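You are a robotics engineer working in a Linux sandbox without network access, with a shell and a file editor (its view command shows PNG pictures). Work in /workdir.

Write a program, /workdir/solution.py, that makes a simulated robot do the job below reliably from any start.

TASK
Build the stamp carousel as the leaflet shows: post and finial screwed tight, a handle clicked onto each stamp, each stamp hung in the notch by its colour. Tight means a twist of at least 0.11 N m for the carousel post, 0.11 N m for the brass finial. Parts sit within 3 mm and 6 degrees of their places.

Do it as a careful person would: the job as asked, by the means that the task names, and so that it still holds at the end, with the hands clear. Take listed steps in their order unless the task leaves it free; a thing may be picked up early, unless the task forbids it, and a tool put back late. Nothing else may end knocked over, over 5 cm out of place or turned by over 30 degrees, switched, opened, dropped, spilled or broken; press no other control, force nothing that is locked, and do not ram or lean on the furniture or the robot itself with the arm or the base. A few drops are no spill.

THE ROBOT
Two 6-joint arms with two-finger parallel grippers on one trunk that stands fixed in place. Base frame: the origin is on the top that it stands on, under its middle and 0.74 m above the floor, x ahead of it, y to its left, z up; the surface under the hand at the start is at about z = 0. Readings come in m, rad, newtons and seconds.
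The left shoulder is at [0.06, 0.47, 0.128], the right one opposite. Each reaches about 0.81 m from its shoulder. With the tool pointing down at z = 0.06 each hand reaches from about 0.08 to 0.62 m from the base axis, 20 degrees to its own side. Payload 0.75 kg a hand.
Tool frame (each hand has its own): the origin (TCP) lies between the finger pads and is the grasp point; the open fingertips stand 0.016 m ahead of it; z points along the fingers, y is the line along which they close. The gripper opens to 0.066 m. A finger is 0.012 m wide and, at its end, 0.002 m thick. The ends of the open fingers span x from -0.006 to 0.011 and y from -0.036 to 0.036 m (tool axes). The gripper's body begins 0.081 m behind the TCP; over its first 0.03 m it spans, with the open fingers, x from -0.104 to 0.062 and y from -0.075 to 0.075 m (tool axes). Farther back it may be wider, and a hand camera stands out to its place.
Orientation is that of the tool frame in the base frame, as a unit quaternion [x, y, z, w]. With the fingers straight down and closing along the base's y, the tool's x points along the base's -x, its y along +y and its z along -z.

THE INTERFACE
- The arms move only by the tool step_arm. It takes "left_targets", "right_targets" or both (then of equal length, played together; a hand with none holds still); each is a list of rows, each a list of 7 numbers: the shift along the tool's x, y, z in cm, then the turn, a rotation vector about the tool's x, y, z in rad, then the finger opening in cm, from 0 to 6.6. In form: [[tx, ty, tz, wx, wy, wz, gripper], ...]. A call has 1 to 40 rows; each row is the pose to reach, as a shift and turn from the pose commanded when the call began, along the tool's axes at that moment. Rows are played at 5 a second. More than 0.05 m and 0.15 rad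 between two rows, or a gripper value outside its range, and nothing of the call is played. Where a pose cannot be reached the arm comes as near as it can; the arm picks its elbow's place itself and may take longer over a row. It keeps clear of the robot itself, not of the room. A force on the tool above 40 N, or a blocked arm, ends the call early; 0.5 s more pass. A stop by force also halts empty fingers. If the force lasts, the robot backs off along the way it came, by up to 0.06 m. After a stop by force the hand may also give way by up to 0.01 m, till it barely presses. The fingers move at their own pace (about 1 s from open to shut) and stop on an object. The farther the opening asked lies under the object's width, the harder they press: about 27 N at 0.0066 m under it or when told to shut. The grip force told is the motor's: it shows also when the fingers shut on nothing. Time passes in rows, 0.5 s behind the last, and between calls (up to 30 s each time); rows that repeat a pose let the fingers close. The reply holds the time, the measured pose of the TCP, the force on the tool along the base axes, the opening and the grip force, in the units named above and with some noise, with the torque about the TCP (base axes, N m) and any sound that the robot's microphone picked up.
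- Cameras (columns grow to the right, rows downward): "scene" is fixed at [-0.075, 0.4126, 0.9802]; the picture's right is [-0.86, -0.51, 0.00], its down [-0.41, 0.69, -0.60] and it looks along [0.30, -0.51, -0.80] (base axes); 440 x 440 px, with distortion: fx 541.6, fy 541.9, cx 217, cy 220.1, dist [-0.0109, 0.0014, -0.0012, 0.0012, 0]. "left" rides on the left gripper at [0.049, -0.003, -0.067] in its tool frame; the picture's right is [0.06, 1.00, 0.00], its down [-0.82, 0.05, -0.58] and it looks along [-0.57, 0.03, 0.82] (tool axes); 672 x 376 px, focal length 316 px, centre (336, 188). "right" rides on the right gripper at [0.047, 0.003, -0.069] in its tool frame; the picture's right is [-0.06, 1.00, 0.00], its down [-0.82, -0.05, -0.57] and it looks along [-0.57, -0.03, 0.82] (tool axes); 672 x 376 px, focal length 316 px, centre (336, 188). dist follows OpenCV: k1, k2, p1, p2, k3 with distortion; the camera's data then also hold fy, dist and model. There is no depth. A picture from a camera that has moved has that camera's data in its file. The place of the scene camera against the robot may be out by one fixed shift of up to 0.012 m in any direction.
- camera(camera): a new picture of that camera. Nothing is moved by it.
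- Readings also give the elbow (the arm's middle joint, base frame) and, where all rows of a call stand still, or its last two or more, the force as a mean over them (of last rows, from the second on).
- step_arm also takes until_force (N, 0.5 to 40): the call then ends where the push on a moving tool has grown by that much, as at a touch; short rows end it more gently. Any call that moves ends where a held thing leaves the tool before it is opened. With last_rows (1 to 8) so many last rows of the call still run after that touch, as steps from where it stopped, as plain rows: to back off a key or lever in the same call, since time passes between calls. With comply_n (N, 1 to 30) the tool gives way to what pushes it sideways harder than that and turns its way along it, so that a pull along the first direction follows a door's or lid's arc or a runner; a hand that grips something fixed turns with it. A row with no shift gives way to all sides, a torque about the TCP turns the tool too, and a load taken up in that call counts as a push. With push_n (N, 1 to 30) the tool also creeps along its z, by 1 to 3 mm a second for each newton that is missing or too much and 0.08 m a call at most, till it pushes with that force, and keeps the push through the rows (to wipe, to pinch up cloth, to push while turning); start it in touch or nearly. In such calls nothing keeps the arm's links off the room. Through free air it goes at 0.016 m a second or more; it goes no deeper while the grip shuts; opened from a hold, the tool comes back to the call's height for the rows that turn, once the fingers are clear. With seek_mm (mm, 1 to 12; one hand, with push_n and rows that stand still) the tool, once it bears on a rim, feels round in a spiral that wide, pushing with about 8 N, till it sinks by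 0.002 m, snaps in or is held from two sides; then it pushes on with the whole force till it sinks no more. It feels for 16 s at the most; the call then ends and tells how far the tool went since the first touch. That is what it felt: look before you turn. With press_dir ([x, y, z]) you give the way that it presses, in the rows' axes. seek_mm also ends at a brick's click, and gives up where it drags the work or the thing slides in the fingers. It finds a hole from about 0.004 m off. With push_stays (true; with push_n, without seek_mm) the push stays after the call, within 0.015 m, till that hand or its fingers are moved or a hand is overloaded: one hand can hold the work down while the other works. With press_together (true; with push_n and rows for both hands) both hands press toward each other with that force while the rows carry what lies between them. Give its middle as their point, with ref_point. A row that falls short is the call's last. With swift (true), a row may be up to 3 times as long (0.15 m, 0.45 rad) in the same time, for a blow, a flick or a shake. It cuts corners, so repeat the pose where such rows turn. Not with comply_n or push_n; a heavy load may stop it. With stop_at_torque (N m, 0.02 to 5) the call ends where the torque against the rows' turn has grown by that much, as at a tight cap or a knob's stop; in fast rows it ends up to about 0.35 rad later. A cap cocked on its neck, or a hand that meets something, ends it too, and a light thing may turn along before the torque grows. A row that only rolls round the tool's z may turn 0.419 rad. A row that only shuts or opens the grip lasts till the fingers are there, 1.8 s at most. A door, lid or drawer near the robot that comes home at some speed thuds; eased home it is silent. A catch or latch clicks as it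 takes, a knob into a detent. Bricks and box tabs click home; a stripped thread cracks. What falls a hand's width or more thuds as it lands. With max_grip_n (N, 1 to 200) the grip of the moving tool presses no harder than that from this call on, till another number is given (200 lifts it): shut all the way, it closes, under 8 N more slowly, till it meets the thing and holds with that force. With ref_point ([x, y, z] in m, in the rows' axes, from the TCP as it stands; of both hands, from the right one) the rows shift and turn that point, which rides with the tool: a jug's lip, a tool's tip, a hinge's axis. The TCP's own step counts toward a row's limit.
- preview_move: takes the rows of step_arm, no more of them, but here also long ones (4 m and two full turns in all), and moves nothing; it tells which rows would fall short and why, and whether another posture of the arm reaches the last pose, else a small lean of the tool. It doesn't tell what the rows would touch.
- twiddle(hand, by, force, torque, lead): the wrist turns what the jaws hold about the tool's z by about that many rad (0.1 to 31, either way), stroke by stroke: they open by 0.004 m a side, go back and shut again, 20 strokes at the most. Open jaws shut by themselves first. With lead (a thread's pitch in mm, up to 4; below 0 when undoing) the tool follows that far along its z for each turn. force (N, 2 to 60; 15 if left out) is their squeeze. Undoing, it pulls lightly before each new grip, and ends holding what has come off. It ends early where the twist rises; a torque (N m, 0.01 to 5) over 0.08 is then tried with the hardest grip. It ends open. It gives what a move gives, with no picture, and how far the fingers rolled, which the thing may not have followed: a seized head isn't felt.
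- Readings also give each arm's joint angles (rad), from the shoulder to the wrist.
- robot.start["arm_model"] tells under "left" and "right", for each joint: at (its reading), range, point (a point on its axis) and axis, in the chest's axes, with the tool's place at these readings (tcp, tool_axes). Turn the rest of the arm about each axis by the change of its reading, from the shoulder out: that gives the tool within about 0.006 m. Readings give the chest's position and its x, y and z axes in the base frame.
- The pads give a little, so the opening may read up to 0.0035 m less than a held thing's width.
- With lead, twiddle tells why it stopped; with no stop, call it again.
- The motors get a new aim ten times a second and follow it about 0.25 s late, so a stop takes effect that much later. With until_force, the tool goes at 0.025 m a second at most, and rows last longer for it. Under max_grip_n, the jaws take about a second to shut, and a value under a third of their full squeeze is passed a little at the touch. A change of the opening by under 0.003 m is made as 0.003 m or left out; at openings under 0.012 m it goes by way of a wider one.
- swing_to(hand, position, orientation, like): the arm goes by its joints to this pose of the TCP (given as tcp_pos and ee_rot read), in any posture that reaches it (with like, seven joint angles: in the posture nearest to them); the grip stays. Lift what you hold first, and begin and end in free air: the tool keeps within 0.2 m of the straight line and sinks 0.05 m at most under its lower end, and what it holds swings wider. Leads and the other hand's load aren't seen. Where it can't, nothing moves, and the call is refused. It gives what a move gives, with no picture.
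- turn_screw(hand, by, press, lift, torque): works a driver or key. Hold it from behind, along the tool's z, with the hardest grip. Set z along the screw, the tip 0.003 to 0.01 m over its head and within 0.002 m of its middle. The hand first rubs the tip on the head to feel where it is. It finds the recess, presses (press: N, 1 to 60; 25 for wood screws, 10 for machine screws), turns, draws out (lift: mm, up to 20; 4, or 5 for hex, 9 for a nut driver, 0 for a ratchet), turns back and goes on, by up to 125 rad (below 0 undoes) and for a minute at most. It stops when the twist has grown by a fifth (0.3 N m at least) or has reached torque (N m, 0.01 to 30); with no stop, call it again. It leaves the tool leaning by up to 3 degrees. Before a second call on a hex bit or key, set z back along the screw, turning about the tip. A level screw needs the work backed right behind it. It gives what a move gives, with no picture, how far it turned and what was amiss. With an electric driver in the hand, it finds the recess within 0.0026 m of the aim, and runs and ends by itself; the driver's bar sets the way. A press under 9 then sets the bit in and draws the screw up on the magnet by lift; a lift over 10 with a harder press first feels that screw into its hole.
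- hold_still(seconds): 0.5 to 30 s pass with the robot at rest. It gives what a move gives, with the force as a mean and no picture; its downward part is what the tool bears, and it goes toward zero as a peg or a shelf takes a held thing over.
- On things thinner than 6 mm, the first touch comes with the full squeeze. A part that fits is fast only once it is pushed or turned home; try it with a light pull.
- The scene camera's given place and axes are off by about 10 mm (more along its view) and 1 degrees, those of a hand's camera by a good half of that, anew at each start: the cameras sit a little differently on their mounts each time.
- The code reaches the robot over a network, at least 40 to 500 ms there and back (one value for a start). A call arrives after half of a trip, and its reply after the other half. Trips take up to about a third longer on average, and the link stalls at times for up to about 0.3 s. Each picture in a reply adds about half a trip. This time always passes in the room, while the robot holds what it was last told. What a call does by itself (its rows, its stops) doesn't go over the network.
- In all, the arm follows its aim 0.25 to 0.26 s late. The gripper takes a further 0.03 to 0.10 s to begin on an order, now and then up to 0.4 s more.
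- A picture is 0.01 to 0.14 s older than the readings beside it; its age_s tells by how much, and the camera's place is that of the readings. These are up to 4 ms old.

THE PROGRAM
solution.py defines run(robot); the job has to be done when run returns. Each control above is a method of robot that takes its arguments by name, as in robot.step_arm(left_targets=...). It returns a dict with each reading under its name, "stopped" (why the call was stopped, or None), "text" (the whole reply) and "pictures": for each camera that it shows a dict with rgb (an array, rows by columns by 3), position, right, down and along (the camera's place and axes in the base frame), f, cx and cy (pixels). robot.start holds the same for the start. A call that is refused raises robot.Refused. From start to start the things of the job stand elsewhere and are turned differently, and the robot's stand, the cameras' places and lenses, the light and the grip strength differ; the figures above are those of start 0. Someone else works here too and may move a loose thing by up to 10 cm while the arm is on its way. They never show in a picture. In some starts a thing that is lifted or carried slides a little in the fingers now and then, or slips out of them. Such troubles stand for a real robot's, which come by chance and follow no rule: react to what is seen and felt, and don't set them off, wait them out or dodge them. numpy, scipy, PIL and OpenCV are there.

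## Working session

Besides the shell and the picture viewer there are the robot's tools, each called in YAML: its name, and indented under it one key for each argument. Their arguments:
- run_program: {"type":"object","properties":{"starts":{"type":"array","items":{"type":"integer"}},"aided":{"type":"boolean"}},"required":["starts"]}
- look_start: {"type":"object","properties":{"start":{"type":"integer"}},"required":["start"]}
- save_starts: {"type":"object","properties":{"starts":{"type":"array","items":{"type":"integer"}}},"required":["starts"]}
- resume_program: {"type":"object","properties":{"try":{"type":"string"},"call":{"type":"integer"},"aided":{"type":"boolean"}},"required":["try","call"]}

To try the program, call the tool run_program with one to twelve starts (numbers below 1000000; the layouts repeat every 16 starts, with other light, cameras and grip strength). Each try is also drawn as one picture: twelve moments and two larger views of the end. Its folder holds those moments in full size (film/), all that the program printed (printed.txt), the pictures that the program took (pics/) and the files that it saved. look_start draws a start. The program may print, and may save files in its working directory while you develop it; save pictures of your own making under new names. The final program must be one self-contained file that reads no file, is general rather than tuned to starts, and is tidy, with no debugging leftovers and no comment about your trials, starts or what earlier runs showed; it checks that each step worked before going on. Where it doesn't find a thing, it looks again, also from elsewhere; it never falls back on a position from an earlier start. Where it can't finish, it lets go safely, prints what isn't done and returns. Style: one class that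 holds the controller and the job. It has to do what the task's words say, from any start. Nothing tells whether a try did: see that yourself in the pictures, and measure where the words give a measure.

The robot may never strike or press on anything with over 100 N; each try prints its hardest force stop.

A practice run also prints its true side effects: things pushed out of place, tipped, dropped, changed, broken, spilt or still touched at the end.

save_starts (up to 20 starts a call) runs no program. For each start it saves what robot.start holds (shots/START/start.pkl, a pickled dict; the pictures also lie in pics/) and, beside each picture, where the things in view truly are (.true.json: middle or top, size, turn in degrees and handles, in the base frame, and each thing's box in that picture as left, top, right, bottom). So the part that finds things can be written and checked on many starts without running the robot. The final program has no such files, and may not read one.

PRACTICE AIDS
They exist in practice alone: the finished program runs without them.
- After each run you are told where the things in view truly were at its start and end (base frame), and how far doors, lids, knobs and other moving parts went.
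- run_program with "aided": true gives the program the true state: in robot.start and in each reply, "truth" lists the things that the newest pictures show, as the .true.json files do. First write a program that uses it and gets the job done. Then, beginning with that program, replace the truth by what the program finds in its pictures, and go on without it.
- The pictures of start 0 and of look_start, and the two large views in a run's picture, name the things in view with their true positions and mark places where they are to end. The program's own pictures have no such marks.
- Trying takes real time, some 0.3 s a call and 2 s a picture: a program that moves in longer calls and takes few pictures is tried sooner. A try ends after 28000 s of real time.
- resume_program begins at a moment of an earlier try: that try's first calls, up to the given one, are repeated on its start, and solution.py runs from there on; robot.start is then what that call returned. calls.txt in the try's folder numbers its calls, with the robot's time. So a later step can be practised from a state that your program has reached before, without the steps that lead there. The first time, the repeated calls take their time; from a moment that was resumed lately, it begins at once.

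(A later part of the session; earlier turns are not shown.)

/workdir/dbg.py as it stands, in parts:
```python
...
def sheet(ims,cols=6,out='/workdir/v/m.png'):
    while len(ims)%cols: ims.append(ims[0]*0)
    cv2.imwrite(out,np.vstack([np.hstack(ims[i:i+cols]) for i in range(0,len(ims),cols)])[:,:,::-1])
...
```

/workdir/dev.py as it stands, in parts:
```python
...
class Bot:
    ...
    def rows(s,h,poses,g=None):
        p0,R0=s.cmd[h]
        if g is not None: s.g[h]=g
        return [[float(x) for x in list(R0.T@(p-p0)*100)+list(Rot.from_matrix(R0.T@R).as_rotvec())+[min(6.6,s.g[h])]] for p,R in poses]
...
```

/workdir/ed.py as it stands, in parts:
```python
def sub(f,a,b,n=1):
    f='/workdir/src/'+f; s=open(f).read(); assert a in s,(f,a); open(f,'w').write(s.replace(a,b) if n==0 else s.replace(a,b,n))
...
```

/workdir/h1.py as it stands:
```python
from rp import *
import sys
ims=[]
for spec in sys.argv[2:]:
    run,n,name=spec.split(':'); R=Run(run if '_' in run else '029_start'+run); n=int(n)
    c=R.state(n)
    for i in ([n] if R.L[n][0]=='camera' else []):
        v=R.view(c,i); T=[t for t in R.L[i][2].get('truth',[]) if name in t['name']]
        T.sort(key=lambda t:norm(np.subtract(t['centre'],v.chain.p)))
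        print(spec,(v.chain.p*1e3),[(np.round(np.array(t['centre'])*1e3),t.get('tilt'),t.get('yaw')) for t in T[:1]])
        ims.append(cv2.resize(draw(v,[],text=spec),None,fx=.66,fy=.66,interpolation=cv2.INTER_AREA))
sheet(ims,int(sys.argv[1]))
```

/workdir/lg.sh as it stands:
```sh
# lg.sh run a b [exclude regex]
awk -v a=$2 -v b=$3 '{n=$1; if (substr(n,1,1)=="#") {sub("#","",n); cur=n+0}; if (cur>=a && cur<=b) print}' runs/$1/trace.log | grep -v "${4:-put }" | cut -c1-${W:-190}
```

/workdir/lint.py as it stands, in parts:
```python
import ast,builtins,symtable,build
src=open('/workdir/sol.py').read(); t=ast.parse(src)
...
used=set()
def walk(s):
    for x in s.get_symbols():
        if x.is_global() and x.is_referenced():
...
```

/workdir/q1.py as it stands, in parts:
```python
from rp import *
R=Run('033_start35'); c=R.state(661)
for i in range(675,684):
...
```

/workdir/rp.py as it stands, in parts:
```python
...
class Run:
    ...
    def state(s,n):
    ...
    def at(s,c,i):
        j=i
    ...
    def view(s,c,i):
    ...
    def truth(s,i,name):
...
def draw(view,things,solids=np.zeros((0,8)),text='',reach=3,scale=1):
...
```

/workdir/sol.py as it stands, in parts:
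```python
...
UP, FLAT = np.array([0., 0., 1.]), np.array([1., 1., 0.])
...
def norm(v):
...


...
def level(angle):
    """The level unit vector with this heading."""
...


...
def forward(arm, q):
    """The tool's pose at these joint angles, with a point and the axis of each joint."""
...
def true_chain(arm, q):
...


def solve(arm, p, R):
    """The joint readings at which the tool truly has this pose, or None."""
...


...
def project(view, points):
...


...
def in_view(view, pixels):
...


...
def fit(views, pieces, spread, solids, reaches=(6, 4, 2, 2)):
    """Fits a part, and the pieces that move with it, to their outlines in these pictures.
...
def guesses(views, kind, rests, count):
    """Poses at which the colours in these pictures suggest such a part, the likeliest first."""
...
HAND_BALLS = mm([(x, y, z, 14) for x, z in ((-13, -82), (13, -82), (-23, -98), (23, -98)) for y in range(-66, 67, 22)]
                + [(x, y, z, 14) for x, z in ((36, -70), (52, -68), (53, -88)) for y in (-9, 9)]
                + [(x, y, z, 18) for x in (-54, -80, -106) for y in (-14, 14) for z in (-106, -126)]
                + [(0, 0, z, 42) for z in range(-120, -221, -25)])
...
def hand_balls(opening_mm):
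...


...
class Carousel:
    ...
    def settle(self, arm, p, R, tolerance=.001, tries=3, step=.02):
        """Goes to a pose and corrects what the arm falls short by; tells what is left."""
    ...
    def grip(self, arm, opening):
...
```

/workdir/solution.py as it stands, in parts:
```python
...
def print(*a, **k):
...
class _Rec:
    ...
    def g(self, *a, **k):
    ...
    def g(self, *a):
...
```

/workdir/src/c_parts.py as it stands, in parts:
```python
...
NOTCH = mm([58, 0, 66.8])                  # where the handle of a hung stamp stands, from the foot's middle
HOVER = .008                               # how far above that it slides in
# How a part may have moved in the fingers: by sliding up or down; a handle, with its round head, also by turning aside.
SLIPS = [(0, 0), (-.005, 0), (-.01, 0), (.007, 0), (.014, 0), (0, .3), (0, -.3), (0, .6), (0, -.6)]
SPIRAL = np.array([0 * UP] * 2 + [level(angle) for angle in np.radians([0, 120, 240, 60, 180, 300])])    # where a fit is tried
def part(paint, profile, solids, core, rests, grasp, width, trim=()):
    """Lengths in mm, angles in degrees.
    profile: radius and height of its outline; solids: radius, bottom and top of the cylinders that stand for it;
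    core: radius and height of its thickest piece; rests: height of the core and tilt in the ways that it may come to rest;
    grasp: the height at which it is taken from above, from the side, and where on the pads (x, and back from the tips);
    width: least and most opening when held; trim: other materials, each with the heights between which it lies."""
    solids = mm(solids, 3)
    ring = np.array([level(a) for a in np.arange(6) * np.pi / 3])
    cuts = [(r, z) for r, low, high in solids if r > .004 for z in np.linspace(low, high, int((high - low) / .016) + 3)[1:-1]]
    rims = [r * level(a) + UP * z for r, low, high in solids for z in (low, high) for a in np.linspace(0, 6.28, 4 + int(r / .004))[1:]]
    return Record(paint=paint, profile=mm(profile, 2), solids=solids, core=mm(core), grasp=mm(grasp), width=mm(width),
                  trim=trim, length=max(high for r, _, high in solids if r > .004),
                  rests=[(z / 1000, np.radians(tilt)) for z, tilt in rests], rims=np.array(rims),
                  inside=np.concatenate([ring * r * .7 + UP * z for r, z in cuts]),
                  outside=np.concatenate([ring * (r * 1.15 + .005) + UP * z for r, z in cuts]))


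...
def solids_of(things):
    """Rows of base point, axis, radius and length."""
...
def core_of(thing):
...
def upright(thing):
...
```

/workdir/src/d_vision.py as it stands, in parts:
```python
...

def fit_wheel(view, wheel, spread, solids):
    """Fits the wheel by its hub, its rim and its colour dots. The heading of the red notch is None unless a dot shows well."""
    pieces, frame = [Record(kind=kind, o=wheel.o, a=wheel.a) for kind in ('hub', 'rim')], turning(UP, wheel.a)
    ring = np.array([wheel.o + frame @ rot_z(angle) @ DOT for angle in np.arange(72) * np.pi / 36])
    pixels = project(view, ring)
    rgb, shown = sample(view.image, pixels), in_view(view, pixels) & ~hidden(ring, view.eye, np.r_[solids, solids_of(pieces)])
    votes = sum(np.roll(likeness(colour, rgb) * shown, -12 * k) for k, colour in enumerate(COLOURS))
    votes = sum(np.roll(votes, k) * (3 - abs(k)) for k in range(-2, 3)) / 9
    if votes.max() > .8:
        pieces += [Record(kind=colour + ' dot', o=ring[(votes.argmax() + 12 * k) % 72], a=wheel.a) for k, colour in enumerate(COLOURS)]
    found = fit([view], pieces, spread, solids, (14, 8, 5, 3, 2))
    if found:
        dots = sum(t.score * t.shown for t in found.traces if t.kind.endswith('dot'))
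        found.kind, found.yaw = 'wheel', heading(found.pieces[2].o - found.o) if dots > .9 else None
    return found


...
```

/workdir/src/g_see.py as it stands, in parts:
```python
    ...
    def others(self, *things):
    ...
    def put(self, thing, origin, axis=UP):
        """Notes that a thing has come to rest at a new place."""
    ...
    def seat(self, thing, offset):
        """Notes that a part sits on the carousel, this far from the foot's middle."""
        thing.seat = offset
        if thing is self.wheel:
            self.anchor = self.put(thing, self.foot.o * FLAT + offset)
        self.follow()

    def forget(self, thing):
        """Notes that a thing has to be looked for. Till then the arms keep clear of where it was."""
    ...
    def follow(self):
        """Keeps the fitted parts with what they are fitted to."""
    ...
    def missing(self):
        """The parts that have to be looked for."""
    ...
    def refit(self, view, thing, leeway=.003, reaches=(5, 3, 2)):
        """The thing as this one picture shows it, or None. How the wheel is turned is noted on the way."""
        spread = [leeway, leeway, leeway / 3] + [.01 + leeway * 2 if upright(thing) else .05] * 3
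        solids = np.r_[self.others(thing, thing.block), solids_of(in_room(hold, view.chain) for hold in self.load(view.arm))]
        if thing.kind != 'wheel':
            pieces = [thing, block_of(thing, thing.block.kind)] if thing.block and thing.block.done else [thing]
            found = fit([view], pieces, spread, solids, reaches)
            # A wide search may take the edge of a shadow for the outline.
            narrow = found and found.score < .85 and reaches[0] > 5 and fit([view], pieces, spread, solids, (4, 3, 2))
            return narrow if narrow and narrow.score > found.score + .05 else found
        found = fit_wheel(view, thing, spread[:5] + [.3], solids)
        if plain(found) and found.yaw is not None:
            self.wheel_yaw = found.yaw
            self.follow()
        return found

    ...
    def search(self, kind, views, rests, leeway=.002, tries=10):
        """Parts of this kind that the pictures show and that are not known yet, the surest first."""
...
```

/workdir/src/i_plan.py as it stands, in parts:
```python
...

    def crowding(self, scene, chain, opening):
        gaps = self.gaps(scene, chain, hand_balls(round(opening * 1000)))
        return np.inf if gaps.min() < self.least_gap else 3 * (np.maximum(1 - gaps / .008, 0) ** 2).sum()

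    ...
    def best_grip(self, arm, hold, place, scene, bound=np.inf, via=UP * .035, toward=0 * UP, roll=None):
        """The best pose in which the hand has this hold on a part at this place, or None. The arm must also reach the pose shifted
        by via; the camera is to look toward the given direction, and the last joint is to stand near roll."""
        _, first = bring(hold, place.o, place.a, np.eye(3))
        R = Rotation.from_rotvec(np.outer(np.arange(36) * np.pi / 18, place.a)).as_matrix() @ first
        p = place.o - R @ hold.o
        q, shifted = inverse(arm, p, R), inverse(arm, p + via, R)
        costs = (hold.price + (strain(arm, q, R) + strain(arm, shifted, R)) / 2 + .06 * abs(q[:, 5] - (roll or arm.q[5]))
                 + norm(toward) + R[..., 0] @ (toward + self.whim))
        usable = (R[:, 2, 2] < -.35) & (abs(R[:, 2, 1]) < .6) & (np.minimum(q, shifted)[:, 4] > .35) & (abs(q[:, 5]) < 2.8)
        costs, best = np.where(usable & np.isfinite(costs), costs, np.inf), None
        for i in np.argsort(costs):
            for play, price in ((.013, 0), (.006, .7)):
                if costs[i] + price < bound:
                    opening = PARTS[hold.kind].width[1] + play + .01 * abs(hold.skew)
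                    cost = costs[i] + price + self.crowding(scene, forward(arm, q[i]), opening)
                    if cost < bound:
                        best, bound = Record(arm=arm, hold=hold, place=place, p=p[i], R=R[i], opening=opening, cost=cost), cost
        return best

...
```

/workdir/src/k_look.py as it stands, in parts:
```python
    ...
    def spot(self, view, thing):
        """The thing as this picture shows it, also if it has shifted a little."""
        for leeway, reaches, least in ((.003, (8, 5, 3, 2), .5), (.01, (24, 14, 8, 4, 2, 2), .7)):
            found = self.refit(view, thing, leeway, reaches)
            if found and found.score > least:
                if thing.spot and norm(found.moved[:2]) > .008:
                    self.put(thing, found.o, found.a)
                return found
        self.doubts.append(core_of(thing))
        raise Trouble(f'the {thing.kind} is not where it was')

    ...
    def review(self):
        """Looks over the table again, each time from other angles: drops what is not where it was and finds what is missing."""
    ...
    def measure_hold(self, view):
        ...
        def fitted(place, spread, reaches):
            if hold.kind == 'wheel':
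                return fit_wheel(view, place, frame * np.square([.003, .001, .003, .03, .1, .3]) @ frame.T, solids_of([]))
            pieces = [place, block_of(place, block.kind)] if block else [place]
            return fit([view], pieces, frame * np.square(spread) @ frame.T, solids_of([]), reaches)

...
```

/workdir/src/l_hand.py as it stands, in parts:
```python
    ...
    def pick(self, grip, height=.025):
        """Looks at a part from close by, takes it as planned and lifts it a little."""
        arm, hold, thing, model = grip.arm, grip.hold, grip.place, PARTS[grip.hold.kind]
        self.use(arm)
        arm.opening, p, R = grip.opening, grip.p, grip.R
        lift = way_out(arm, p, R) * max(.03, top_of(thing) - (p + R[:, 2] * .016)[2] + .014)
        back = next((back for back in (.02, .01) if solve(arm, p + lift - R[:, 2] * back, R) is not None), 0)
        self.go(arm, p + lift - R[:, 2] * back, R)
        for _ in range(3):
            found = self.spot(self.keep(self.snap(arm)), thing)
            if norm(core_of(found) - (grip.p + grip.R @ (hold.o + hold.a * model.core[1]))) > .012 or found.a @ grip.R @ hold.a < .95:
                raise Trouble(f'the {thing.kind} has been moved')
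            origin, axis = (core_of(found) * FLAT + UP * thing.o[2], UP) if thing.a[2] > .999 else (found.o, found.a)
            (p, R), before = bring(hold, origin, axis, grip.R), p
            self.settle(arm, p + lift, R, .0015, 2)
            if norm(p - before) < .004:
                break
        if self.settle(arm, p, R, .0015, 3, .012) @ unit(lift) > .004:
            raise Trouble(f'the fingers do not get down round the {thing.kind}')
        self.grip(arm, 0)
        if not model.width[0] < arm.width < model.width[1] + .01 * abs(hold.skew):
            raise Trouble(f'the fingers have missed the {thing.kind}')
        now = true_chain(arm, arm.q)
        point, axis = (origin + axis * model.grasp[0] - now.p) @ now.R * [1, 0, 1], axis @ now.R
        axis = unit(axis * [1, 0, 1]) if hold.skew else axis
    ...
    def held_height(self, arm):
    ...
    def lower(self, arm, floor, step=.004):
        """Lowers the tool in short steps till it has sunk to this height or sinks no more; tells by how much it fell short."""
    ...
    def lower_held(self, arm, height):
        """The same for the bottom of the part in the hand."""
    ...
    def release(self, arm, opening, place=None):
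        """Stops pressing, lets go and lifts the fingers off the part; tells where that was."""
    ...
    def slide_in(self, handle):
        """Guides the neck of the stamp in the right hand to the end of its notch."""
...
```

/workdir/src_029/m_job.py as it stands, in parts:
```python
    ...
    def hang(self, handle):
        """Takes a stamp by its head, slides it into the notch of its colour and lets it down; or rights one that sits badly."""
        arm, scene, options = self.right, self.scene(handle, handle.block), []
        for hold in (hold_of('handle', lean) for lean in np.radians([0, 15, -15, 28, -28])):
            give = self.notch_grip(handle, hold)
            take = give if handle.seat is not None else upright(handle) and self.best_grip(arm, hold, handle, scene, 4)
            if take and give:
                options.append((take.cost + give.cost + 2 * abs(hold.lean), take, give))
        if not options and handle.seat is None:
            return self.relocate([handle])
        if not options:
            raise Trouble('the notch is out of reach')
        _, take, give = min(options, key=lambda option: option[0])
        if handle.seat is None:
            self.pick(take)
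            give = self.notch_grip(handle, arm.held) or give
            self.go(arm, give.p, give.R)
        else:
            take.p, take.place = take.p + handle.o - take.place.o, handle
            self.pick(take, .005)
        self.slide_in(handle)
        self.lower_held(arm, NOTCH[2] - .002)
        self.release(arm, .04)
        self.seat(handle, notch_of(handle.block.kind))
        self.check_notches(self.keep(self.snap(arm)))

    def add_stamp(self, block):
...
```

```bash
cd /workdir && export OMP_NUM_THREADS=1 OPENBLAS_NUM_THREADS=1; cat > q2.py <<'E'
from rp import *
import sys
def show(run,a,b):
    R=Run(run); c=R.state(a); print(run)
    for i in range(a,b+1):
        n,k,r=R.L[i]
        if n=='step_arm':
            R.at(c,i); arm=c.left if 'left_targets' in k else c.right; ch=true_chain(arm,arm.q); rows=k[arm.name+'_targets']
            print(i,arm.name[0],len(rows),'p',ch.p*1e3,'z',ch.R[:,2]*100,'x',ch.R[:,0]*100,'q',np.round(arm.q,2).tolist(),'F',r[arm.name+'_contact_force'],'last',np.round(rows[-1],2).tolist())
    return c
if __name__=='__main__':
    for s in sys.argv[1:]:
        run,a,b=s.split(':'); c=show(run,int(a),int(b))
    print(np.round(c.right.limits,2).tolist())
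E
python3 q2.py 033_start39:433:437 033_start39:557:560 033_start41:35:37 033_start41:73:75 033_start36:134:139;  python3 h1.py 2 033_start39:435:handle 033_start36:135:finial
```

```text
033_start39
433 r 12 p [ 299.6 -420.5  239.1] z [   0.2    0.2 -100. ] x [-98.5 -17.2  -0.2] q [0.2, -0.38, 1.92, 0.01, 1.57, 0.07] F [3.5, 1.2, 1.6] last [22.26, 1.02, -8.68, 0.03, 0.03, 1.36, 4.0]
434 l 21 p [345.1  73.5  87.9] z [ 25.3  58.6 -76.9] x [23.  73.6 63.7] q [-1.15, 0.87, 0.83, 0.55, 1.88, 0.79] F [-0.3, -0.5, 22.7] last [-14.49, -30.25, 16.68, -0.58, 0.51, 1.5, 4.0]
436 l 4 p [345.3  73.6  88.7] z [ 26.8  57.7 -77.2] x [22.1 74.3 63.2] q [-1.15, 0.85, 0.86, 0.56, 1.86, 0.78] F [-2.1, 6.6, -0.3] last [-0.89, -0.42, 3.53, 0.02, 0.06, 0.02, 4.0]
437 l 1 p [345.6  73.6  88.8] z [ 26.9  57.8 -77. ] x [21.9 74.2 63.4] q [-1.15, 0.85, 0.86, 0.56, 1.86, 0.78] F [-1.0, 3.4, 0.7] last [0.0, 0.0, 0.0, 0.0, 0.0, 0.0, 5.23]
033_start39
557 r 19 p [ 299.8 -419.2  237.8] z [  -0.5   -0.1 -100. ] x [-98.5 -17.5   0.5] q [0.21, -0.37, 1.92, 0.01, 1.57, 0.07] F [3.9, 1.7, 2.0] last [8.89, 24.54, -8.33, -0.01, 0.04, 2.37, 4.0]
558 l 12 p [494.8 174.5  54.8] z [-31.8   7.7 -94.5] x [-90.1  28.4  32.7] q [-0.57, 1.03, 0.51, -0.08, 1.9, -0.3] F [-6.2, 4.2, -0.4] last [-25.74, -15.83, 18.54, 0.03, 0.32, -0.05, 4.0]
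560 l 1 p [494.5 174.3  55.1] z [-32.    7.6 -94.5] x [-90.2  28.3  32.8] q [-0.57, 1.03, 0.51, -0.08, 1.9, -0.3] F [-1.2, 1.1, 0.7] last [0.0, 0.0, 0.0, 0.0, 0.0, 0.0, 5.2]
033_start41
35 r 14 p [306.3  23.6  64.2] z [ 15.  -24.5 -95.8] x [ 49.1 -82.2  28.8] q [1.19, 1.0, 0.51, -0.22, 1.79, -0.96] F [-2.1, -6.0, 0.1] last [-20.78, -35.2, 11.28, -0.11, 0.08, 0.5, 4.0]
37 r 1 p [306.4  23.6  63.9] z [ 15.  -24.6 -95.8] x [ 48.8 -82.4  28.8] q [1.19, 1.0, 0.51, -0.22, 1.8, -0.96] F [-2.7, -8.1, -0.1] last [0.0, 0.0, 0.0, 0.0, 0.0, 0.0, 5.2]
033_start41
73 r 14 p [306.   22.9  67.6] z [ 17.8 -26.6 -94.8] x [ 47.4 -82.1  31.9] q [1.19, 1.01, 0.49, -0.25, 1.82, -0.95] F [-2.7, -5.3, 0.0] last [-20.26, -34.91, 12.05, -0.11, 0.14, 0.51, 4.0]
75 r 1 p [306.2  22.8  67.5] z [ 17.8 -26.6 -94.8] x [ 47.2 -82.2  31.9] q [1.19, 1.01, 0.49, -0.25, 1.82, -0.95] F [-0.1, -2.6, 0.7] last [0.0, 0.0, 0.0, 0.0, 0.0, 0.0, 5.2]
033_start36
134 r 13 p [ 199.6 -364.9   76.3] z [  -0.2   -0.3 -100. ] x [-99.7   8.2   0.1] q [0.64, -0.49, 2.57, 0.01, 1.13, 0.72] F [0.4, -0.1, 2.6] last [12.47, -16.86, 9.64, 0.01, 0.02, 0.44, 3.9]
136 r 2 p [ 198.3 -363.6   56.3] z [  -0.5   -0.2 -100. ] x [-99.7   8.    0.4] q [0.65, -0.44, 2.61, 0.02, 1.04, 0.72] F [0.4, 0.3, 2.0] last [0.02, 0.24, 1.96, -0.0, 0.0, -0.0, 3.9]
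137 r 2 p [ 198.6 -361.8   56.4] z [   0.    -0.1 -100. ] x [-99.7   8.   -0. ] q [0.66, -0.44, 2.61, 0.01, 1.03, 0.73] F [-2.1, -1.4, 0.2] last [-0.41, 0.3, -0.36, -0.01, -0.01, -0.0, 3.9]
138 r 5 p [ 198.7 -362.7   39.1] z [   0.2   -0.1 -100. ] x [-99.7   7.7  -0.2] q [0.65, -0.39, 2.65, 0.01, 0.94, 0.73] F [0.0, 0.7, 1.5] last [0.17, -0.3, 4.04, 0.01, 0.01, 0.01, 3.9]
139 r 1 p [ 198.9 -362.2   38.7] z [   0.   -0. -100.] x [-99.7   7.9  -0. ] q [0.65, -0.39, 2.65, 0.01, 0.94, 0.73] F [0.4, 2.0, 2.9] last [0.0, 0.0, 0.0, 0.0, 0.0, 0.0, 5.13]
[[-2.0, 1.32], [-1.78, 1.18], [0.07, 2.72], [-2.1, 2.1], [-1.79, 2.16], [-3.01, 3.01]]
033_start39:435:handle [345.1  73.5  87.9] [(array([360., 114.,  11.]), 86, -7.0)]
033_start36:135:finial [ 199.6 -364.9   76.3] [(array([ 184., -363.,   14.]), 0, 149.0)]
```

View /workdir/v/m.png

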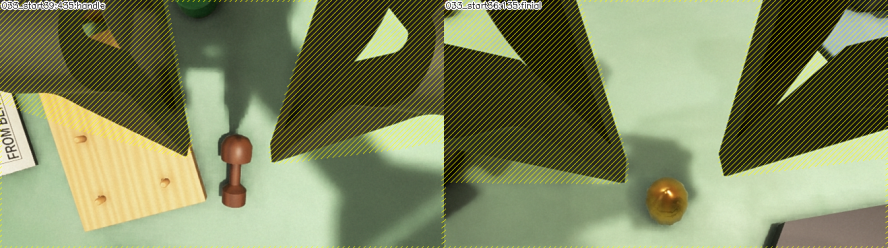

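```bash
cd /workdir && export OMP_NUM_THREADS=1 OPENBLAS_NUM_THREADS=1; cp -r src src_033; cat > /tmp/e.py <<'E'
from ed import *
sub('g_see.py',"""            self.anchor = self.put(thing, self.foot.o * FLAT + offset)
""","""            self.anchor = thing
            self.put(thing, self.foot.o * FLAT + offset)
""")
sub('g_see.py',"found = fit_wheel(view, thing, spread[:5] + [.3], solids)","found = fit_wheel(view, thing, spread[:5] + [.3], solids, reaches[0])")
sub('d_vision.py',"def fit_wheel(view, wheel, spread, solids):","def fit_wheel(view, wheel, spread, solids, reach):")
sub('d_vision.py',"solids, (14, 8, 5, 3, 2))","solids, (reach,) * (reach > 14) + (14, 8, 5, 3, 2))")
sub('k_look.py',"@ frame.T, solids_of([]))\n            pieces","@ frame.T, solids_of([]), 14)\n            pieces")
sub('k_look.py',"if thing.spot and norm(found.moved[:2]) > .008:","if thing.spot and norm(found.moved[:2]) > (.004 if thing is self.wheel else .008):")
sub('c_parts.py',"""HOVER = .008                               # how far above that it slides in
""","""HOVER = .008                               # how far above that it slides in
LIP = .105                                 # the fingertips stay this high, or they catch the wheel's raised edge as they open
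""")
sub('m_job.py',"""            self.pick(take, .005)
        self.slide_in(handle)
        self.lower_held(arm, NOTCH[2] - .002)
        self.release(arm, .04)
""","""            self.pick(take, .005)
            arm.held.retreat = give.p, give.R
        self.slide_in(handle)
        now = true_chain(arm, arm.q)
        self.lower(arm, max(now.p[2] + NOTCH[2] - .002 - self.held_height(arm), LIP - (hand_balls(23)[:, :3] @ now.R[2]).min()))
        self.release(arm, .037)
""")
sub('m_job.py',"""            take = give if handle.seat is not None else upright(handle) and self.best_grip(arm, hold, handle, scene, 4)
""","""            if handle.seat is None:
                take = upright(handle) and self.best_grip(arm, hold, handle, scene, 4)
            else:
                take = give and Record(**{**vars(give), 'p': give.p + handle.o - give.place.o, 'place': handle})
""")
sub('m_job.py',"""            take.p, take.place = take.p + handle.o - take.place.o, handle
""","")
sub('i_plan.py',"""    def crowding(self, scene, chain, opening):
        gaps = self.gaps(scene, chain, hand_balls(round(opening * 1000)))
""","""    def crowding(self, scene, chain, opening, via):
        \"\"\"The price of the lack of room round the hand, here and shifted by via. Its body may not be under the wheel either.\"\"\"
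        balls = hand_balls(round(opening * 1000))
        if self.anchor is self.wheel:
            balls = np.r_[balls, balls + np.r_[via @ chain.R, 0], HAND_BALLS + np.r_[.07 * chain.R[2], 0]]
        gaps = self.gaps(scene, chain, balls)
""")
sub('i_plan.py',"self.crowding(scene, forward(arm, q[i]), opening)","self.crowding(scene, forward(arm, q[i]), opening, via)")
sub('l_hand.py',"""            if norm(core_of(found) - (grip.p + grip.R @ (hold.o + hold.a * model.core[1]))) > .012 or found.a @ grip.R @ hold.a < .95:
""","""            shift = core_of(found) - (grip.p + grip.R @ core_of(hold))
            if norm(shift) > .012 or found.a @ grip.R @ hold.a < .95:
""")
sub('l_hand.py',"""grip.R), p
            self.settle(arm, p + lift""","""grip.R), p
            if solve(arm, p, R) is None or solve(arm, p + lift, R) is None:
                p, R = grip.p + shift, grip.R
            self.settle(arm, p + lift""")
E
PYTHONPATH=. python3 /tmp/e.py && python3 build.py && python3 lint.py; cat > q3.py <<'E'
from rp import *
import time
R=Run('033_start35'); c=R.state(708)
c.seat(c.wheel,UP*.096); c.wheel.o=np.array([.3528,-.1814,.096]); c.put(c.wheel,c.wheel.o)
for i in (683,693,699,708):
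    v=R.view(c,i); c.right.held=None
    try: f=c.spot(v,c.wheel); print(i,f.o*1e3,f.score,c.wheel.o*1e3)
    except Trouble as e: print(i,e)
views=[R.view(c,i) for i in range(718,753) if R.L[i][0]=='camera']
c.tour=lambda twist: views
c.right.held=None
t=time.time(); c.review(); print(time.time()-t)
for p in c.parts: print(p.kind,p.known,p.o*1e3,p.a,p.seat,p.done,p.block and p.block.kind)
print([(t['name'],np.round(np.array(t['centre'])*1e3),t.get('tilt')) for t in R.truth(750,'')])
E
python3 q3.py
```

```text
unused globals set()
missing attrs set() unused set()
long lines [] 1993
683 [ 347.5 -178.2   95.6] 0.8807582907290821 [ 347.5 -178.3   96. ]
693 [ 347.8 -178.4   95.9] 0.7629464070080075 [ 347.5 -178.3   96. ]
699 [ 345.3 -176.1   96.1] 0.8911112005586159 [ 347.5 -178.3   96. ]
708 [ 345.5 -176.1   96.3] 0.8282197626282337 [ 347.5 -178.3   96. ]
4.895503282546997
foot False [ 347.5 -178.3    0. ] [0. 0. 1.] [0. 0. 0.] True None
post False [ 347.5 -178.3   26. ] [0. 0. 1.] [0. 0. 0.] True None
wheel False [ 347.5 -178.3   96. ] [0. 0. 1.] [0.  0.  0.1] True None
finial False [ 347.5 -178.3  120. ] [0. 0. 1.] [0.  0.  0.1] True None
red False [ 305.5 -218.3   47.1] [0. 0. 1.] None True None
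yellow False [ 361.1 -234.7   47.1] [0. 0. 1.] None True None
green False [ 403.1 -194.7   47.1] [0. 0. 1.] None True None
blue True [ 175.9 -138.2    0. ] [0. 0. 1.] None True None
purple True [227.5 -78.6  -0.1] [ 0. -0.  1.] None False None
pink True [ 474.2 -157.    -0.3] [0. 0. 1.] None False None
handle False [ 403.1 -194.7   66.8] [0. 0. 1.] [-0.   0.1  0.1] True green
handle True [ 175.9 -138.2   19.7] [0. 0. 1.] None False blue
handle False [ 305.5 -218.3   66.8] [0. 0. 1.] [0.1 0.  0.1] True red
handle False [ 361.1 -234.7   66.8] [0. 0. 1.] [0.  0.1 0.1] True yellow
handle True [506.2  -3.9  20.1] [ 0.3 -0.9 -0.2] None False None
handle True [479.9 -11.2  21. ] [ 0.8  0.5 -0.2] None False None
[('carousel foot', array([ 425., -100.,   25.]), 6), ('carousel wheel', array([ 426., -108.,  114.]), 6), ('red stamp block', array([ 292., -226.,   15.]), 0), ('yellow stamp block', array([ 355., -275.,   18.]), 97), ('green stamp block', array([ 396., -157.,   61.]), 6), ('blue stamp block', array([ 179., -136.,   15.]), 0), ('purple stamp block', array([231., -77.,  15.]), 0), ('pink stamp block', array([ 479., -154.,   15.]), 0), ('carousel post', array([ 426., -105.,   84.]), 6), ('brass finial', array([ 426., -111.,  139.]), 6), ('stamp handle', array([ 327., -292.,   15.]), 97), ('stamp handle', array([ 179., -136.,   47.]), 0), ('stamp handle', array([ 292., -226.,   47.]), 0), ('stamp handle', array([ 395., -161.,   94.]), 6), ('stamp handle', array([508.,   7.,  16.]), 102), ('stamp handle', array([520., -25.,  16.]), 100)]
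```

```bash
cd /workdir && export OMP_NUM_THREADS=1 OPENBLAS_NUM_THREADS=1; grep -h "review" runs/033_start44/trace.log runs/033_start46/trace.log runs/033_start41/trace.log runs/033_start36/trace.log| head -12; cat > q3.py <<'E'
from rp import *
import time,sys
for spec in sys.argv[1:]:
  run,n,d=spec.split(':'); n=int(n)
  R=Run(run); c=R.state(n); true=c.anchor.o.copy(); yaw=c.wheel_yaw
  c.put(c.anchor,c.anchor.o+[float(d),.7*float(d),0]); c.wheel_yaw+=1; c.follow()
  views=[R.view(c,i) for i in range(n,n+36) if R.L[i][0]=='camera'][:16]
  c.tour=lambda twist: views
  c.right.held=None
  t=time.time(); c.review(); print(spec,c.anchor.kind,c.anchor.known,(c.anchor.o-true)*1e3,np.degrees(c.wheel_yaw-yaw),[p.kind for p in c.missing()],[(h.block.kind,h.done,h.seat is not None) for h in c.handles if h.block],[(p.kind,p.done,p.seat is not None) for p in c.parts[1:4]])
E
python3 q3.py 033_start39:438:0.07 033_start39:561:-0.02 033_start35:580:-0.06  033_start36:140:0.05
```

```text
#405 t547 review 
#159 t223 review 
#38 t67 review 
#75 t128 review 
#251 t386 review 
#140 t209 review 
033_start39:438:0.07 wheel False [70. 49.  0.] 57.29577951308232 ['wheel'] [('yellow', np.True_, True), ('red', np.True_, True)] [('post', True, True), ('wheel', True, True), ('finial', True, True)]
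033_start39:561:-0.02 wheel False [-20. -14.   0.] 57.29577951308232 ['wheel'] [('yellow', np.True_, True), ('red', np.True_, True), ('green', np.True_, True)] [('post', True, True), ('wheel', True, True), ('finial', True, True)]
033_start35:580:-0.06 wheel False [-60. -42.   0.] 57.29577951308232 ['wheel', 'handle'] [('green', np.True_, True), ('red', np.True_, True), ('yellow', np.True_, True)] [('post', True, True), ('wheel', True, True), ('finial', True, True)]
033_start36:140:0.05 wheel False [50. 35.  0.] 57.29577951308232 ['wheel'] [] [('post', True, True), ('wheel', True, True), ('finial', False, False)]
```

```bash
cd /workdir && export OMP_NUM_THREADS=1 OPENBLAS_NUM_THREADS=1; cat > q4.py <<'E'
from rp import *
import time,sys
ims=[]
for spec in sys.argv[1:]:
  run,n=spec.split(':'); n=int(n)
  R=Run(run); c=R.state(n); true=c.anchor.o.copy()
  c.forget(c.anchor)
  views=[R.view(c,i) for i in range(n,n+36) if R.L[i][0]=='camera'][:16]
  G=guesses(views,'wheel',[(.102,0)],80)
  print(spec,true*1e3,len(G),[((g.o-true)*1e3).round().tolist()[:2] for g in G[:8]])
  core=true+UP*.006
  near = sorted((view for view in views if in_view(view, project(view, core))), key=lambda view: norm(view.eye - core))[:6]
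  f=fit(near,[Record(kind='wheel',o=true,a=UP)],[.01,.01,.002,.01,.01,.01],c.others(),(19,11,4,2,2))
  print(len(near),f and (f.score,f.shown,(f.o-true)*1e3))
  print([(x.score,(x.o-true)*1e3) for x in c.search('wheel',views,[(.102,0)],tries=16)])
  for v in views:
      w=fit_wheel(v,Record(kind='wheel',o=true,a=UP),[.01,.01,.002,.01,.01,.3],c.others(),14)
      if w: print('   ',v.arm.name,round(w.score,2),round(w.shown,2),(w.o-true)*1e3,w.yaw); ims.append(cv2.resize(draw(v,[Record(kind='wheel',o=true,a=UP)]),None,fx=.5,fy=.5,interpolation=cv2.INTER_AREA))
sheet(ims[:12],4)
E
python3 q4.py 033_start39:561 033_start36:140
```

```text
033_start39:561 [ 331.1 -146.1   96. ] 34 [[-19.0, -41.0], [-54.0, 2.0], [-55.0, 2.0], [-25.0, 51.0], [27.0, -44.0], [28.0, -45.0], [29.0, -48.0], [307.0, -171.0]]
5 (np.float64(0.7899605260807584), np.float64(3.0151604068857587), array([0.1, 1.6, 0.9]))
[]
    left 0.95 4.0 [ 0.7  0.  -0.4] -2.573387096224282
    right 0.94 0.31 [0.9 1.  0.2] None
    right 0.82 1.13 [-0.8  0.4  0.1] None
    right 0.87 7.47 [0.1 1.5 1.2] -2.576641908429825
    right 0.83 4.2 [0.  1.4 0.6] -2.579882058866252
    right 0.91 7.61 [0.2 1.6 1.2] -2.5770648101521068
    right 0.86 1.75 [0.2 1.1 1.5] -2.578834758978901
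    right 0.86 5.23 [0.4 1.1 0.7] -2.576696175992113
    right 0.8 1.64 [ 0.6 -0.4  1.9] -2.5998208448092113
033_start36:140 [ 252.  -158.9   96. ] 25 [[15.0, 9.0], [-40.0, 43.0], [0.0, 63.0], [52.0, 34.0], [40.0, -41.0], [409.0, 65.0], [304.0, 466.0], [87.0, 458.0]]
3 (np.float64(0.7919523830079991), np.float64(1.7072574334898278), array([-0.4,  0.4,  1. ]))
[]
    left 0.95 3.74 [-0.4  1.4  1.6] 0.9215090477526509
    right 0.89 7.72 [-0.7  0.1  1.5] 0.923712501969493
    right 0.88 2.29 [-0.5 -0.8  1.6] 0.9270371372350764
    right 0.9 3.86 [-1.   0.1  1.2] 0.9248482900282232
    right 0.89 6.94 [-0.5  0.1  1.3] 0.921310949845488
    right 0.89 2.44 [-0.8 -0.4  0.4] 0.9022379586479883
```

View /workdir/v/m.png

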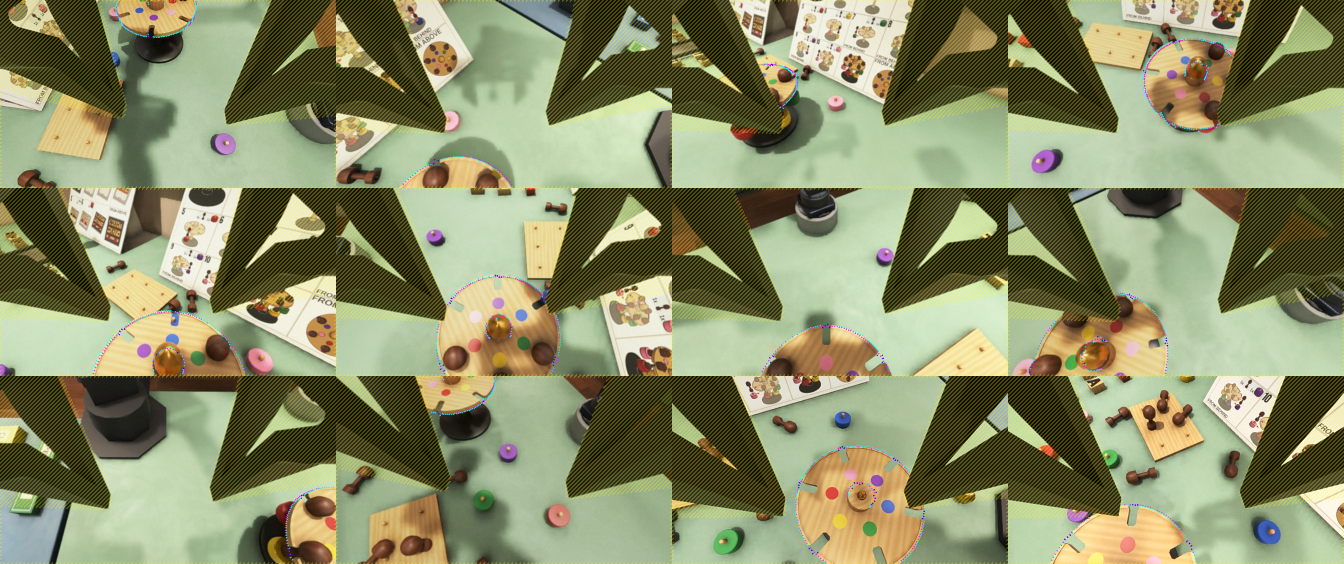

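```bash
cd /workdir && export OMP_NUM_THREADS=1 OPENBLAS_NUM_THREADS=1; cat > /tmp/e.py <<'E'
from ed import *
sub('c_parts.py',"""    ring = np.array([level(a) for a in np.arange(6) * np.pi / 3])
    cuts = [(r, z) for r, low, high in solids if r > .004 for z in np.linspace(low, high, int((high - low) / .016) + 3)[1:-1]]
""","""    probes = [(r, level(a), z) for r, low, high in solids if r > .004 for z in np.linspace(low, high, int((high - low) / .016) + 3)[1:-1]
              for a in np.linspace(0, 2 * np.pi, max(6, int(r / .003)), endpoint=False)]
""")
sub('c_parts.py',"""inside=np.concatenate([ring * r * .7 + UP * z for r, z in cuts]),""","""inside=np.array([way * r * .7 + UP * z for r, way, z in probes]),""")
sub('c_parts.py',"""outside=np.concatenate([ring * (r * 1.15 + .005) + UP * z for r, z in cuts]))""","""outside=np.array([way * (r * 1.15 + .005) + UP * z for r, way, z in probes]))""")
E
PYTHONPATH=. python3 /tmp/e.py && python3 build.py && python3 lint.py; python3 q4.py 033_start39:561 033_start36:140 033_start35:580 033_start44:405 033_start46:159 033_start41:251| grep -v "^    "; cat p2.py
```

```text
unused globals set()
missing attrs set() unused set()
long lines [] 1993
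033_start39:561 [ 331.1 -146.1   96. ] 34 [[-3.0, 12.0], [-2.0, 13.0], [3.0, 15.0], [-13.0, -18.0], [-10.0, -22.0], [313.0, 276.0], [322.0, 299.0], [31.0, 53.0]]
5 (np.float64(0.7899605260807584), np.float64(3.0151604068857587), array([0.1, 1.6, 0.9]))
[(np.float64(0.7902103694364154), array([0.1, 1.6, 0.9]))]
033_start36:140 [ 252.  -158.9   96. ] 24 [[-1.0, -3.0], [-0.0, -4.0], [-1.0, 0.0], [1.0, -3.0], [44.0, -38.0], [126.0, 255.0], [130.0, 259.0], [409.0, 64.0]]
3 (np.float64(0.7919523830079991), np.float64(1.7072574334898278), array([-0.4,  0.4,  1. ]))
[(np.float64(0.7918611825579708), array([-0.4,  0.4,  1. ]))]
033_start35:580 [ 352.8 -181.4   96. ] 31 [[-16.0, 6.0], [3.0, 12.0], [-52.0, -37.0], [-52.0, -36.0], [8.0, 8.0], [-3.0, -31.0], [315.0, 296.0], [-59.0, 24.0]]
3 (np.float64(0.772749009509482), np.float64(2.097433918579973), array([-0.8, -1.1,  0. ]))
[(np.float64(0.770018386189055), array([-0.8, -1.1, -0.1]))]
033_start44:405 [ 338.7 -134.6   96. ] 24 [[-5.0, 11.0], [-4.0, 12.0], [-8.0, -2.0], [-13.0, -1.0], [5.0, -14.0], [19.0, 58.0], [-33.0, -45.0], [25.0, -47.0]]
5 (np.float64(0.7577232889893816), np.float64(2.644268388106416), array([-1.4, -0.6,  0.7]))
[(np.float64(0.7559868294827768), array([-1.4, -0.6,  0.7]))]
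033_start46:159 [ 376.4 -142.5   96. ] 24 [[7.0, 1.0], [-4.0, -6.0], [3.0, -10.0], [4.0, 8.0], [26.0, 50.0], [269.0, 47.0], [6.0, 226.0], [293.0, -82.0]]
3 (np.float64(0.7711583290268129), np.float64(2.4327957853666904), array([-0.2,  0.5,  0.5]))
[(np.float64(0.769051974330184), array([-0.2,  0.5,  0.5]))]
033_start41:251 [ 298.2 -112.1   96. ] 22 [[3.0, 4.0], [4.0, 4.0], [4.0, 11.0], [30.0, -46.0], [55.0, 3.0], [-23.0, -52.0], [36.0, 205.0], [36.0, 204.0]]
4 (np.float64(0.7904291890507236), np.float64(2.5182648401826486), array([-0.4, -1.2,  0.2]))
[(np.float64(0.7909993817245128), array([-0.3, -1.2,  0.2]))]
import sys,time,dev,pickle,copy
from sol import *
from p1 import compare,kind
def surveyed(run):
    L=[]
    with open(f'runs/{run}/log.pkl','rb') as f:
        try:
            for i in range(40): n,k,r=pickle.load(f); L.append((n,k,dev.unpack(r)))
        except EOFError: pass
    class R: start=L[0][2]
    c=Carousel(R); V=[]; T={}
    for n,k,r in L:
        if n=='step_arm': c.read(r)
        if n=='camera' and len(V)<sum(map(len,SURVEY.values())):
            R.camera=lambda camera:r; V.append(c.snap(getattr(c,k['camera'])))
            for t in r['truth']: T[t['name'],tuple(t['centre'])]=t
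    return c,V,list(T.values())
if __name__=='__main__':
  for run in sys.argv[1:]:
    c,V,T=surveyed(run); t0=time.time(); c.map_room(V)
    print(run[1:3],run[9:],round(time.time()-t0),[(int(1e3*(b.centre[1]-b.half[1])),int(1e3*(b.centre[1]+b.half[1]))) for b in c.leaflets],len(c.boards),len(c.missing()),end=''); compare(c,T)
    pickle.dump(({k:v for k,v in vars(c).items() if k!='robot'},T),open(f'/tmp/s_{run}.pkl','wb'))
```

```bash
cd /workdir && export OMP_NUM_THREADS=1 OPENBLAS_NUM_THREADS=1; (python3 p2.py $(cd runs; ls -d 029_* 033_*) > /tmp/p2.out 2>&1 &) ; python3 q3.py 033_start39:438:0.07 033_start39:561:-0.02 033_start35:580:-0.06  033_start36:140:0.05 033_start44:405:0.01 033_start44:405:0; sleep 150; cut -c1-170 /tmp/p2.out
```

```text
033_start39:438:0.07 wheel True [0.7 0.8 0. ] 0.010670693895256085 [] [('yellow', np.True_, True), ('red', np.True_, True)] [('post', True, True), ('wheel', True, True), ('finial', True, True)]
033_start39:561:-0.02 wheel True [0.3 1.6 0. ] -0.18480135087079333 [] [('yellow', np.True_, True), ('red', np.True_, True), ('green', np.True_, True)] [('post', True, True), ('wheel', True, True), ('finial', True, True)]
033_start35:580:-0.06 wheel True [-0.8 -1.2  0. ] -0.06336947010120755 ['handle'] [('green', np.True_, True), ('red', np.True_, True), ('yellow', np.True_, True)] [('post', True, True), ('wheel', True, True), ('finial', True, True)]
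033_start36:140:0.05 wheel True [-0.5  0.4  0. ] 0.0346910958974359 [] [] [('post', True, True), ('wheel', True, True), ('finial', False, False)]
033_start44:405:0.01 wheel True [-1.2 -0.6  0.9] -59.595125318353084 [] [('red', np.True_, True), ('yellow', False, False)] [('post', True, True), ('wheel', True, True), ('finial', True, True)]
033_start44:405:0 wheel True [-1.1 -0.6  0.9] -59.59171620987745 [] [('red', np.True_, True), ('yellow', False, False)] [('post', True, True), ('wheel', True, True), ('finial', True, True)]
29 18 9 [(-603, -534), (-363, 62), (239, 701)] 1 0   [ 0.24 -0.16 -7.49  1.75] 
29 19 9 [(-603, -530), (-359, 63), (240, 702)] 1 0   [-2.03 -0.81 -4.36 -0.55] 
29 20 9 [(-603, -536), (-356, 69), (246, 702)] 1 0   [10.1   0.37  3.45  1.79] 
29 21 10 [(-601, -529), (-355, 73), (247, 703)] 1 0   [-2.53 -0.72  4.86  2.77] 
29 22 9 [(-603, -534), (-315, 110), (242, 701)] 1 0   [ 6.23  0.13 -2.35  1.01] 
29 23 9 [(-603, -534), (-360, 65), (239, 701)] 1 0   [-3.28  0.18 -2.98 -0.25] 
29 24 9 [(-462, -36), (137, 701)] 1 0   [  2.11   1.72 -11.94  -0.13] whe 2.1 z-0.0
29 25 9 [(-603, -534), (-353, 63), (243, 702)] 1 0   [-1.29 -1.73  1.35 -2.15] 
29 26 8 [(-600, -528), (-357, 68), (245, 704)] 1 0   [-3.66 -0.51 -0.89 -0.17] 
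29 27 8 [(-359, 66), (237, 699)] 1 0   [  1.25   1.55 -11.06  -1.06] 
29 29 7 [(-602, -530), (-353, 72), (246, 702)] 1 0   [ 3.11  1.62  1.03 -1.26] 
29 31 7 [(-404, 18), (195, 702)] 1 0   [-0.4  -1.67  4.75 -1.12] 
33 32 7 [(-380, 45), (192, 702)] 1 0   [ 4.73  0.52 -4.92  0.86] 
33 33 8 [(-405, 20), (197, 704)] 1 0   [ 1.67  2.37 -4.94 -0.72] 
33 35 7 [(-603, -531), (-360, 65), (239, 701)] 1 0   [-2.47 -1.01 -2.93 -0.93] pin 1.4 z-0.3
33 36 8 [(-600, -531), (-354, 74), (248, 704)] 1 0   [10.36  1.42  6.55  4.89] 
33 39 8 [(-603, -534), (-360, 65), (239, 701)] 1 0   [-3.15 -0.01 -3.74 -1.59] 
33 41 8 [(-603, -537), (-357, 65), (239, 701)] 1 0   [-1.45 -2.21  0.97 -1.73] 
33 44 7 [(-606, -534), (-345, 83), (242, 698)] 1 0   [1.7  0.84 1.13 2.87] 
33 46 7 [(-601, -532), (-355, 70), (244, 703)] 1 0   [ 2.   -1.02  3.43 -0.64] 
```

```bash
cd /workdir && export OMP_NUM_THREADS=1 OPENBLAS_NUM_THREADS=1; cat > q5.py <<'E'
from rp import *
import sys
# prints every call in which the wheel's true pose changed
for run in sys.argv[1:]:
    R=Run(run); last=None; print(run)
    for i,(n,k,r) in enumerate(R.L):
        w=[t for t in r.get('truth',[]) if 'wheel' in t['name'] and t['centre'][2]>.1]
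        if w:
            cur=np.r_[np.array(w[0]['centre'][:2])*1e3,w[0]['yaw']]
            if last is not None:
                d=cur-last; d[2]=(d[2]+180)%360-180
                if norm(d[:2])>2.1 or abs(d[2])>3.5:
                    rows=k.get('right_targets') or k.get('left_targets') or []
                    print('  ',i,n[:4],d,len(rows),np.round(rows[-1],1).tolist() if rows else '',r.get('right_contact_force'))
            last=cur
E
python3 q5.py $(cd runs; ls -d 033_* | grep -v 35) | cut -c1-150
```

```text
033_start32
   678 step [-1.  1.  7.] 1 [0.0, 0.0, 0.0, 0.0, 0.0, 0.0, 4.0] [-0.7, -0.4, -0.4]
   793 step [ 0.  0. -7.] 1 [0.0, 0.0, 0.0, 0.0, 0.0, 0.0, 4.0] [-0.8, -0.9, -0.6]
033_start33
   116 step [-2. -4.  0.] 2 [0.1, -0.5, 0.3, -0.0, -0.0, 0.0, 0.0] [4.7, 3.6, 0.5]
   122 step [-2.  1.  0.] 2 [-0.1, 0.3, 0.5, 0.0, 0.0, 0.0, 0.0] [-3.3, -3.0, -1.5]
033_start36
   671 step [0. 0. 4.] 1 [0.0, 0.0, 0.0, 0.0, 0.0, 0.0, 4.0] [1.1, 0.7, 0.7]
033_start39
   873 step [0. 0. 4.] 1 [0.0, 0.0, 0.0, 0.0, 0.0, 0.0, 4.0] [1.9, 2.5, 0.0]
033_start41
   643 step [0. 0. 4.] 1 [0.0, 0.0, 0.0, 0.0, 0.0, 0.0, 4.0] [-1.4, -0.6, -0.8]
033_start44
   656 step [1. 0. 4.] 1 [0.0, 0.0, 0.0, 0.0, 0.0, 0.0, 4.0] [-0.2, -0.3, -0.1]
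033_start46
   137 step [ 3. -3.  0.] 2 [-0.3, -0.0, 2.1, 0.0, 0.0, -0.0, 0.0] [1.7, -0.2, 1.3]
   784 step [0. 0. 4.] 1 [0.0, 0.0, 0.0, 0.0, 0.0, 0.0, 4.0] [-0.5, 1.1, 0.5]
```

```bash
cd /workdir && export OMP_NUM_THREADS=1 OPENBLAS_NUM_THREADS=1; W=200 bash lg.sh 033_start44 378 400 "press\|check_seat\|settle" | tail -22; grep -h "check_notches" runs/033_start44/trace.log | cut -c1-60; python3 h1.py 3 033_start44:385:wheel 033_start44:387:wheel 033_start44:389:wheel 033_start44:391:wheel
```

```text
      #379 t508 spot  handle[ 162.2 -119.2   19.6] -> handle[ 162.2 -118.6   19.7]s1.00/1.4
      #383 t514 forget handle[   -0.    -0. -1000.]
      #385 t515 measure_hold  -> handle[ 161.6 -118.9   45.9] in hand [ 2.8  0.1  9.2] w23.1 
    #386 t522 slide_in handle[   -0.    -0. -1000.]
      #387 t522 measure_hold  -> handle[425.1 -79.4  75.5] in hand [ 3.   0.   8.9] w23.1 
      #387 t522 spot  wheel[ 338.7 -134.6   96. ] -> wheel[ 338.  -134.9   96.1]s0.94/0.1
      #389 t523 measure_hold  -> handle[416.1 -85.2  75.2] in hand [ 2.9  0.1  9.3] w23.1 
      #389 t523 spot  wheel[ 338.7 -134.6   96. ] -> wheel[ 338.1 -135.1   96.2]s0.92/0.9
      #391 t525 measure_hold  -> handle[409.7 -88.   75. ] in hand [ 2.9  0.1  9.4] w23.1 
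      #391 t525 spot  wheel[ 338.7 -134.6   96. ] -> wheel[ 337.9 -134.9   96.7]s0.82/1.4
Trouble: the wheel has been turned
#391 t525 free_hands 
  #393 t527 place_held R True
    #396 t537 measure_hold  -> handle[ 176.7 -185.3   43.3] in hand [ 2.9  0.   9. ] w23.1 
  #240 t331 check_notches  -> yaw -28.9  TRUE 
  #242 t336 check_notches  -> yaw -29.0  TRUE 
    #318 t428 check_notches  -> yaw -27.9 red:1[-1.2 -0.3 -0
    #465 t629 check_notches  -> yaw -28.7 red:1[-0.6  1.3 -0
    #544 t730 check_notches  -> yaw -28.2 red:1[-1.5  1.5  0
    #658 t895 check_notches  -> yaw -23.8 red:1[ 0.1  0.3 -0
    #755 t1023 check_notches  -> yaw -23.3 red:1[-1.1  0.5  
    #871 t1178 check_notches  -> yaw -24.0 red:1[-1.8  0.5 -
  #873 t1183 check_notches  -> yaw -23.9 red:1[-1.9  0.1 -0.
  #875 t1188 check_notches  -> yaw -24.0 red:1[-1.8  0.3 -0.
033_start44:385:wheel [ 166.3 -121.2   97.2] [(array([ 336., -136.,  108.]), 1, 62.0)]
033_start44:387:wheel [422.5 -84.1 126.5] [(array([ 336., -136.,  108.]), 1, 62.0)]
033_start44:389:wheel [413.8 -89.9 126.6] [(array([ 336., -136.,  108.]), 1, 62.0)]
033_start44:391:wheel [407.2 -92.9 126.5] [(array([ 336., -136.,  108.]), 1, 62.0)]
```

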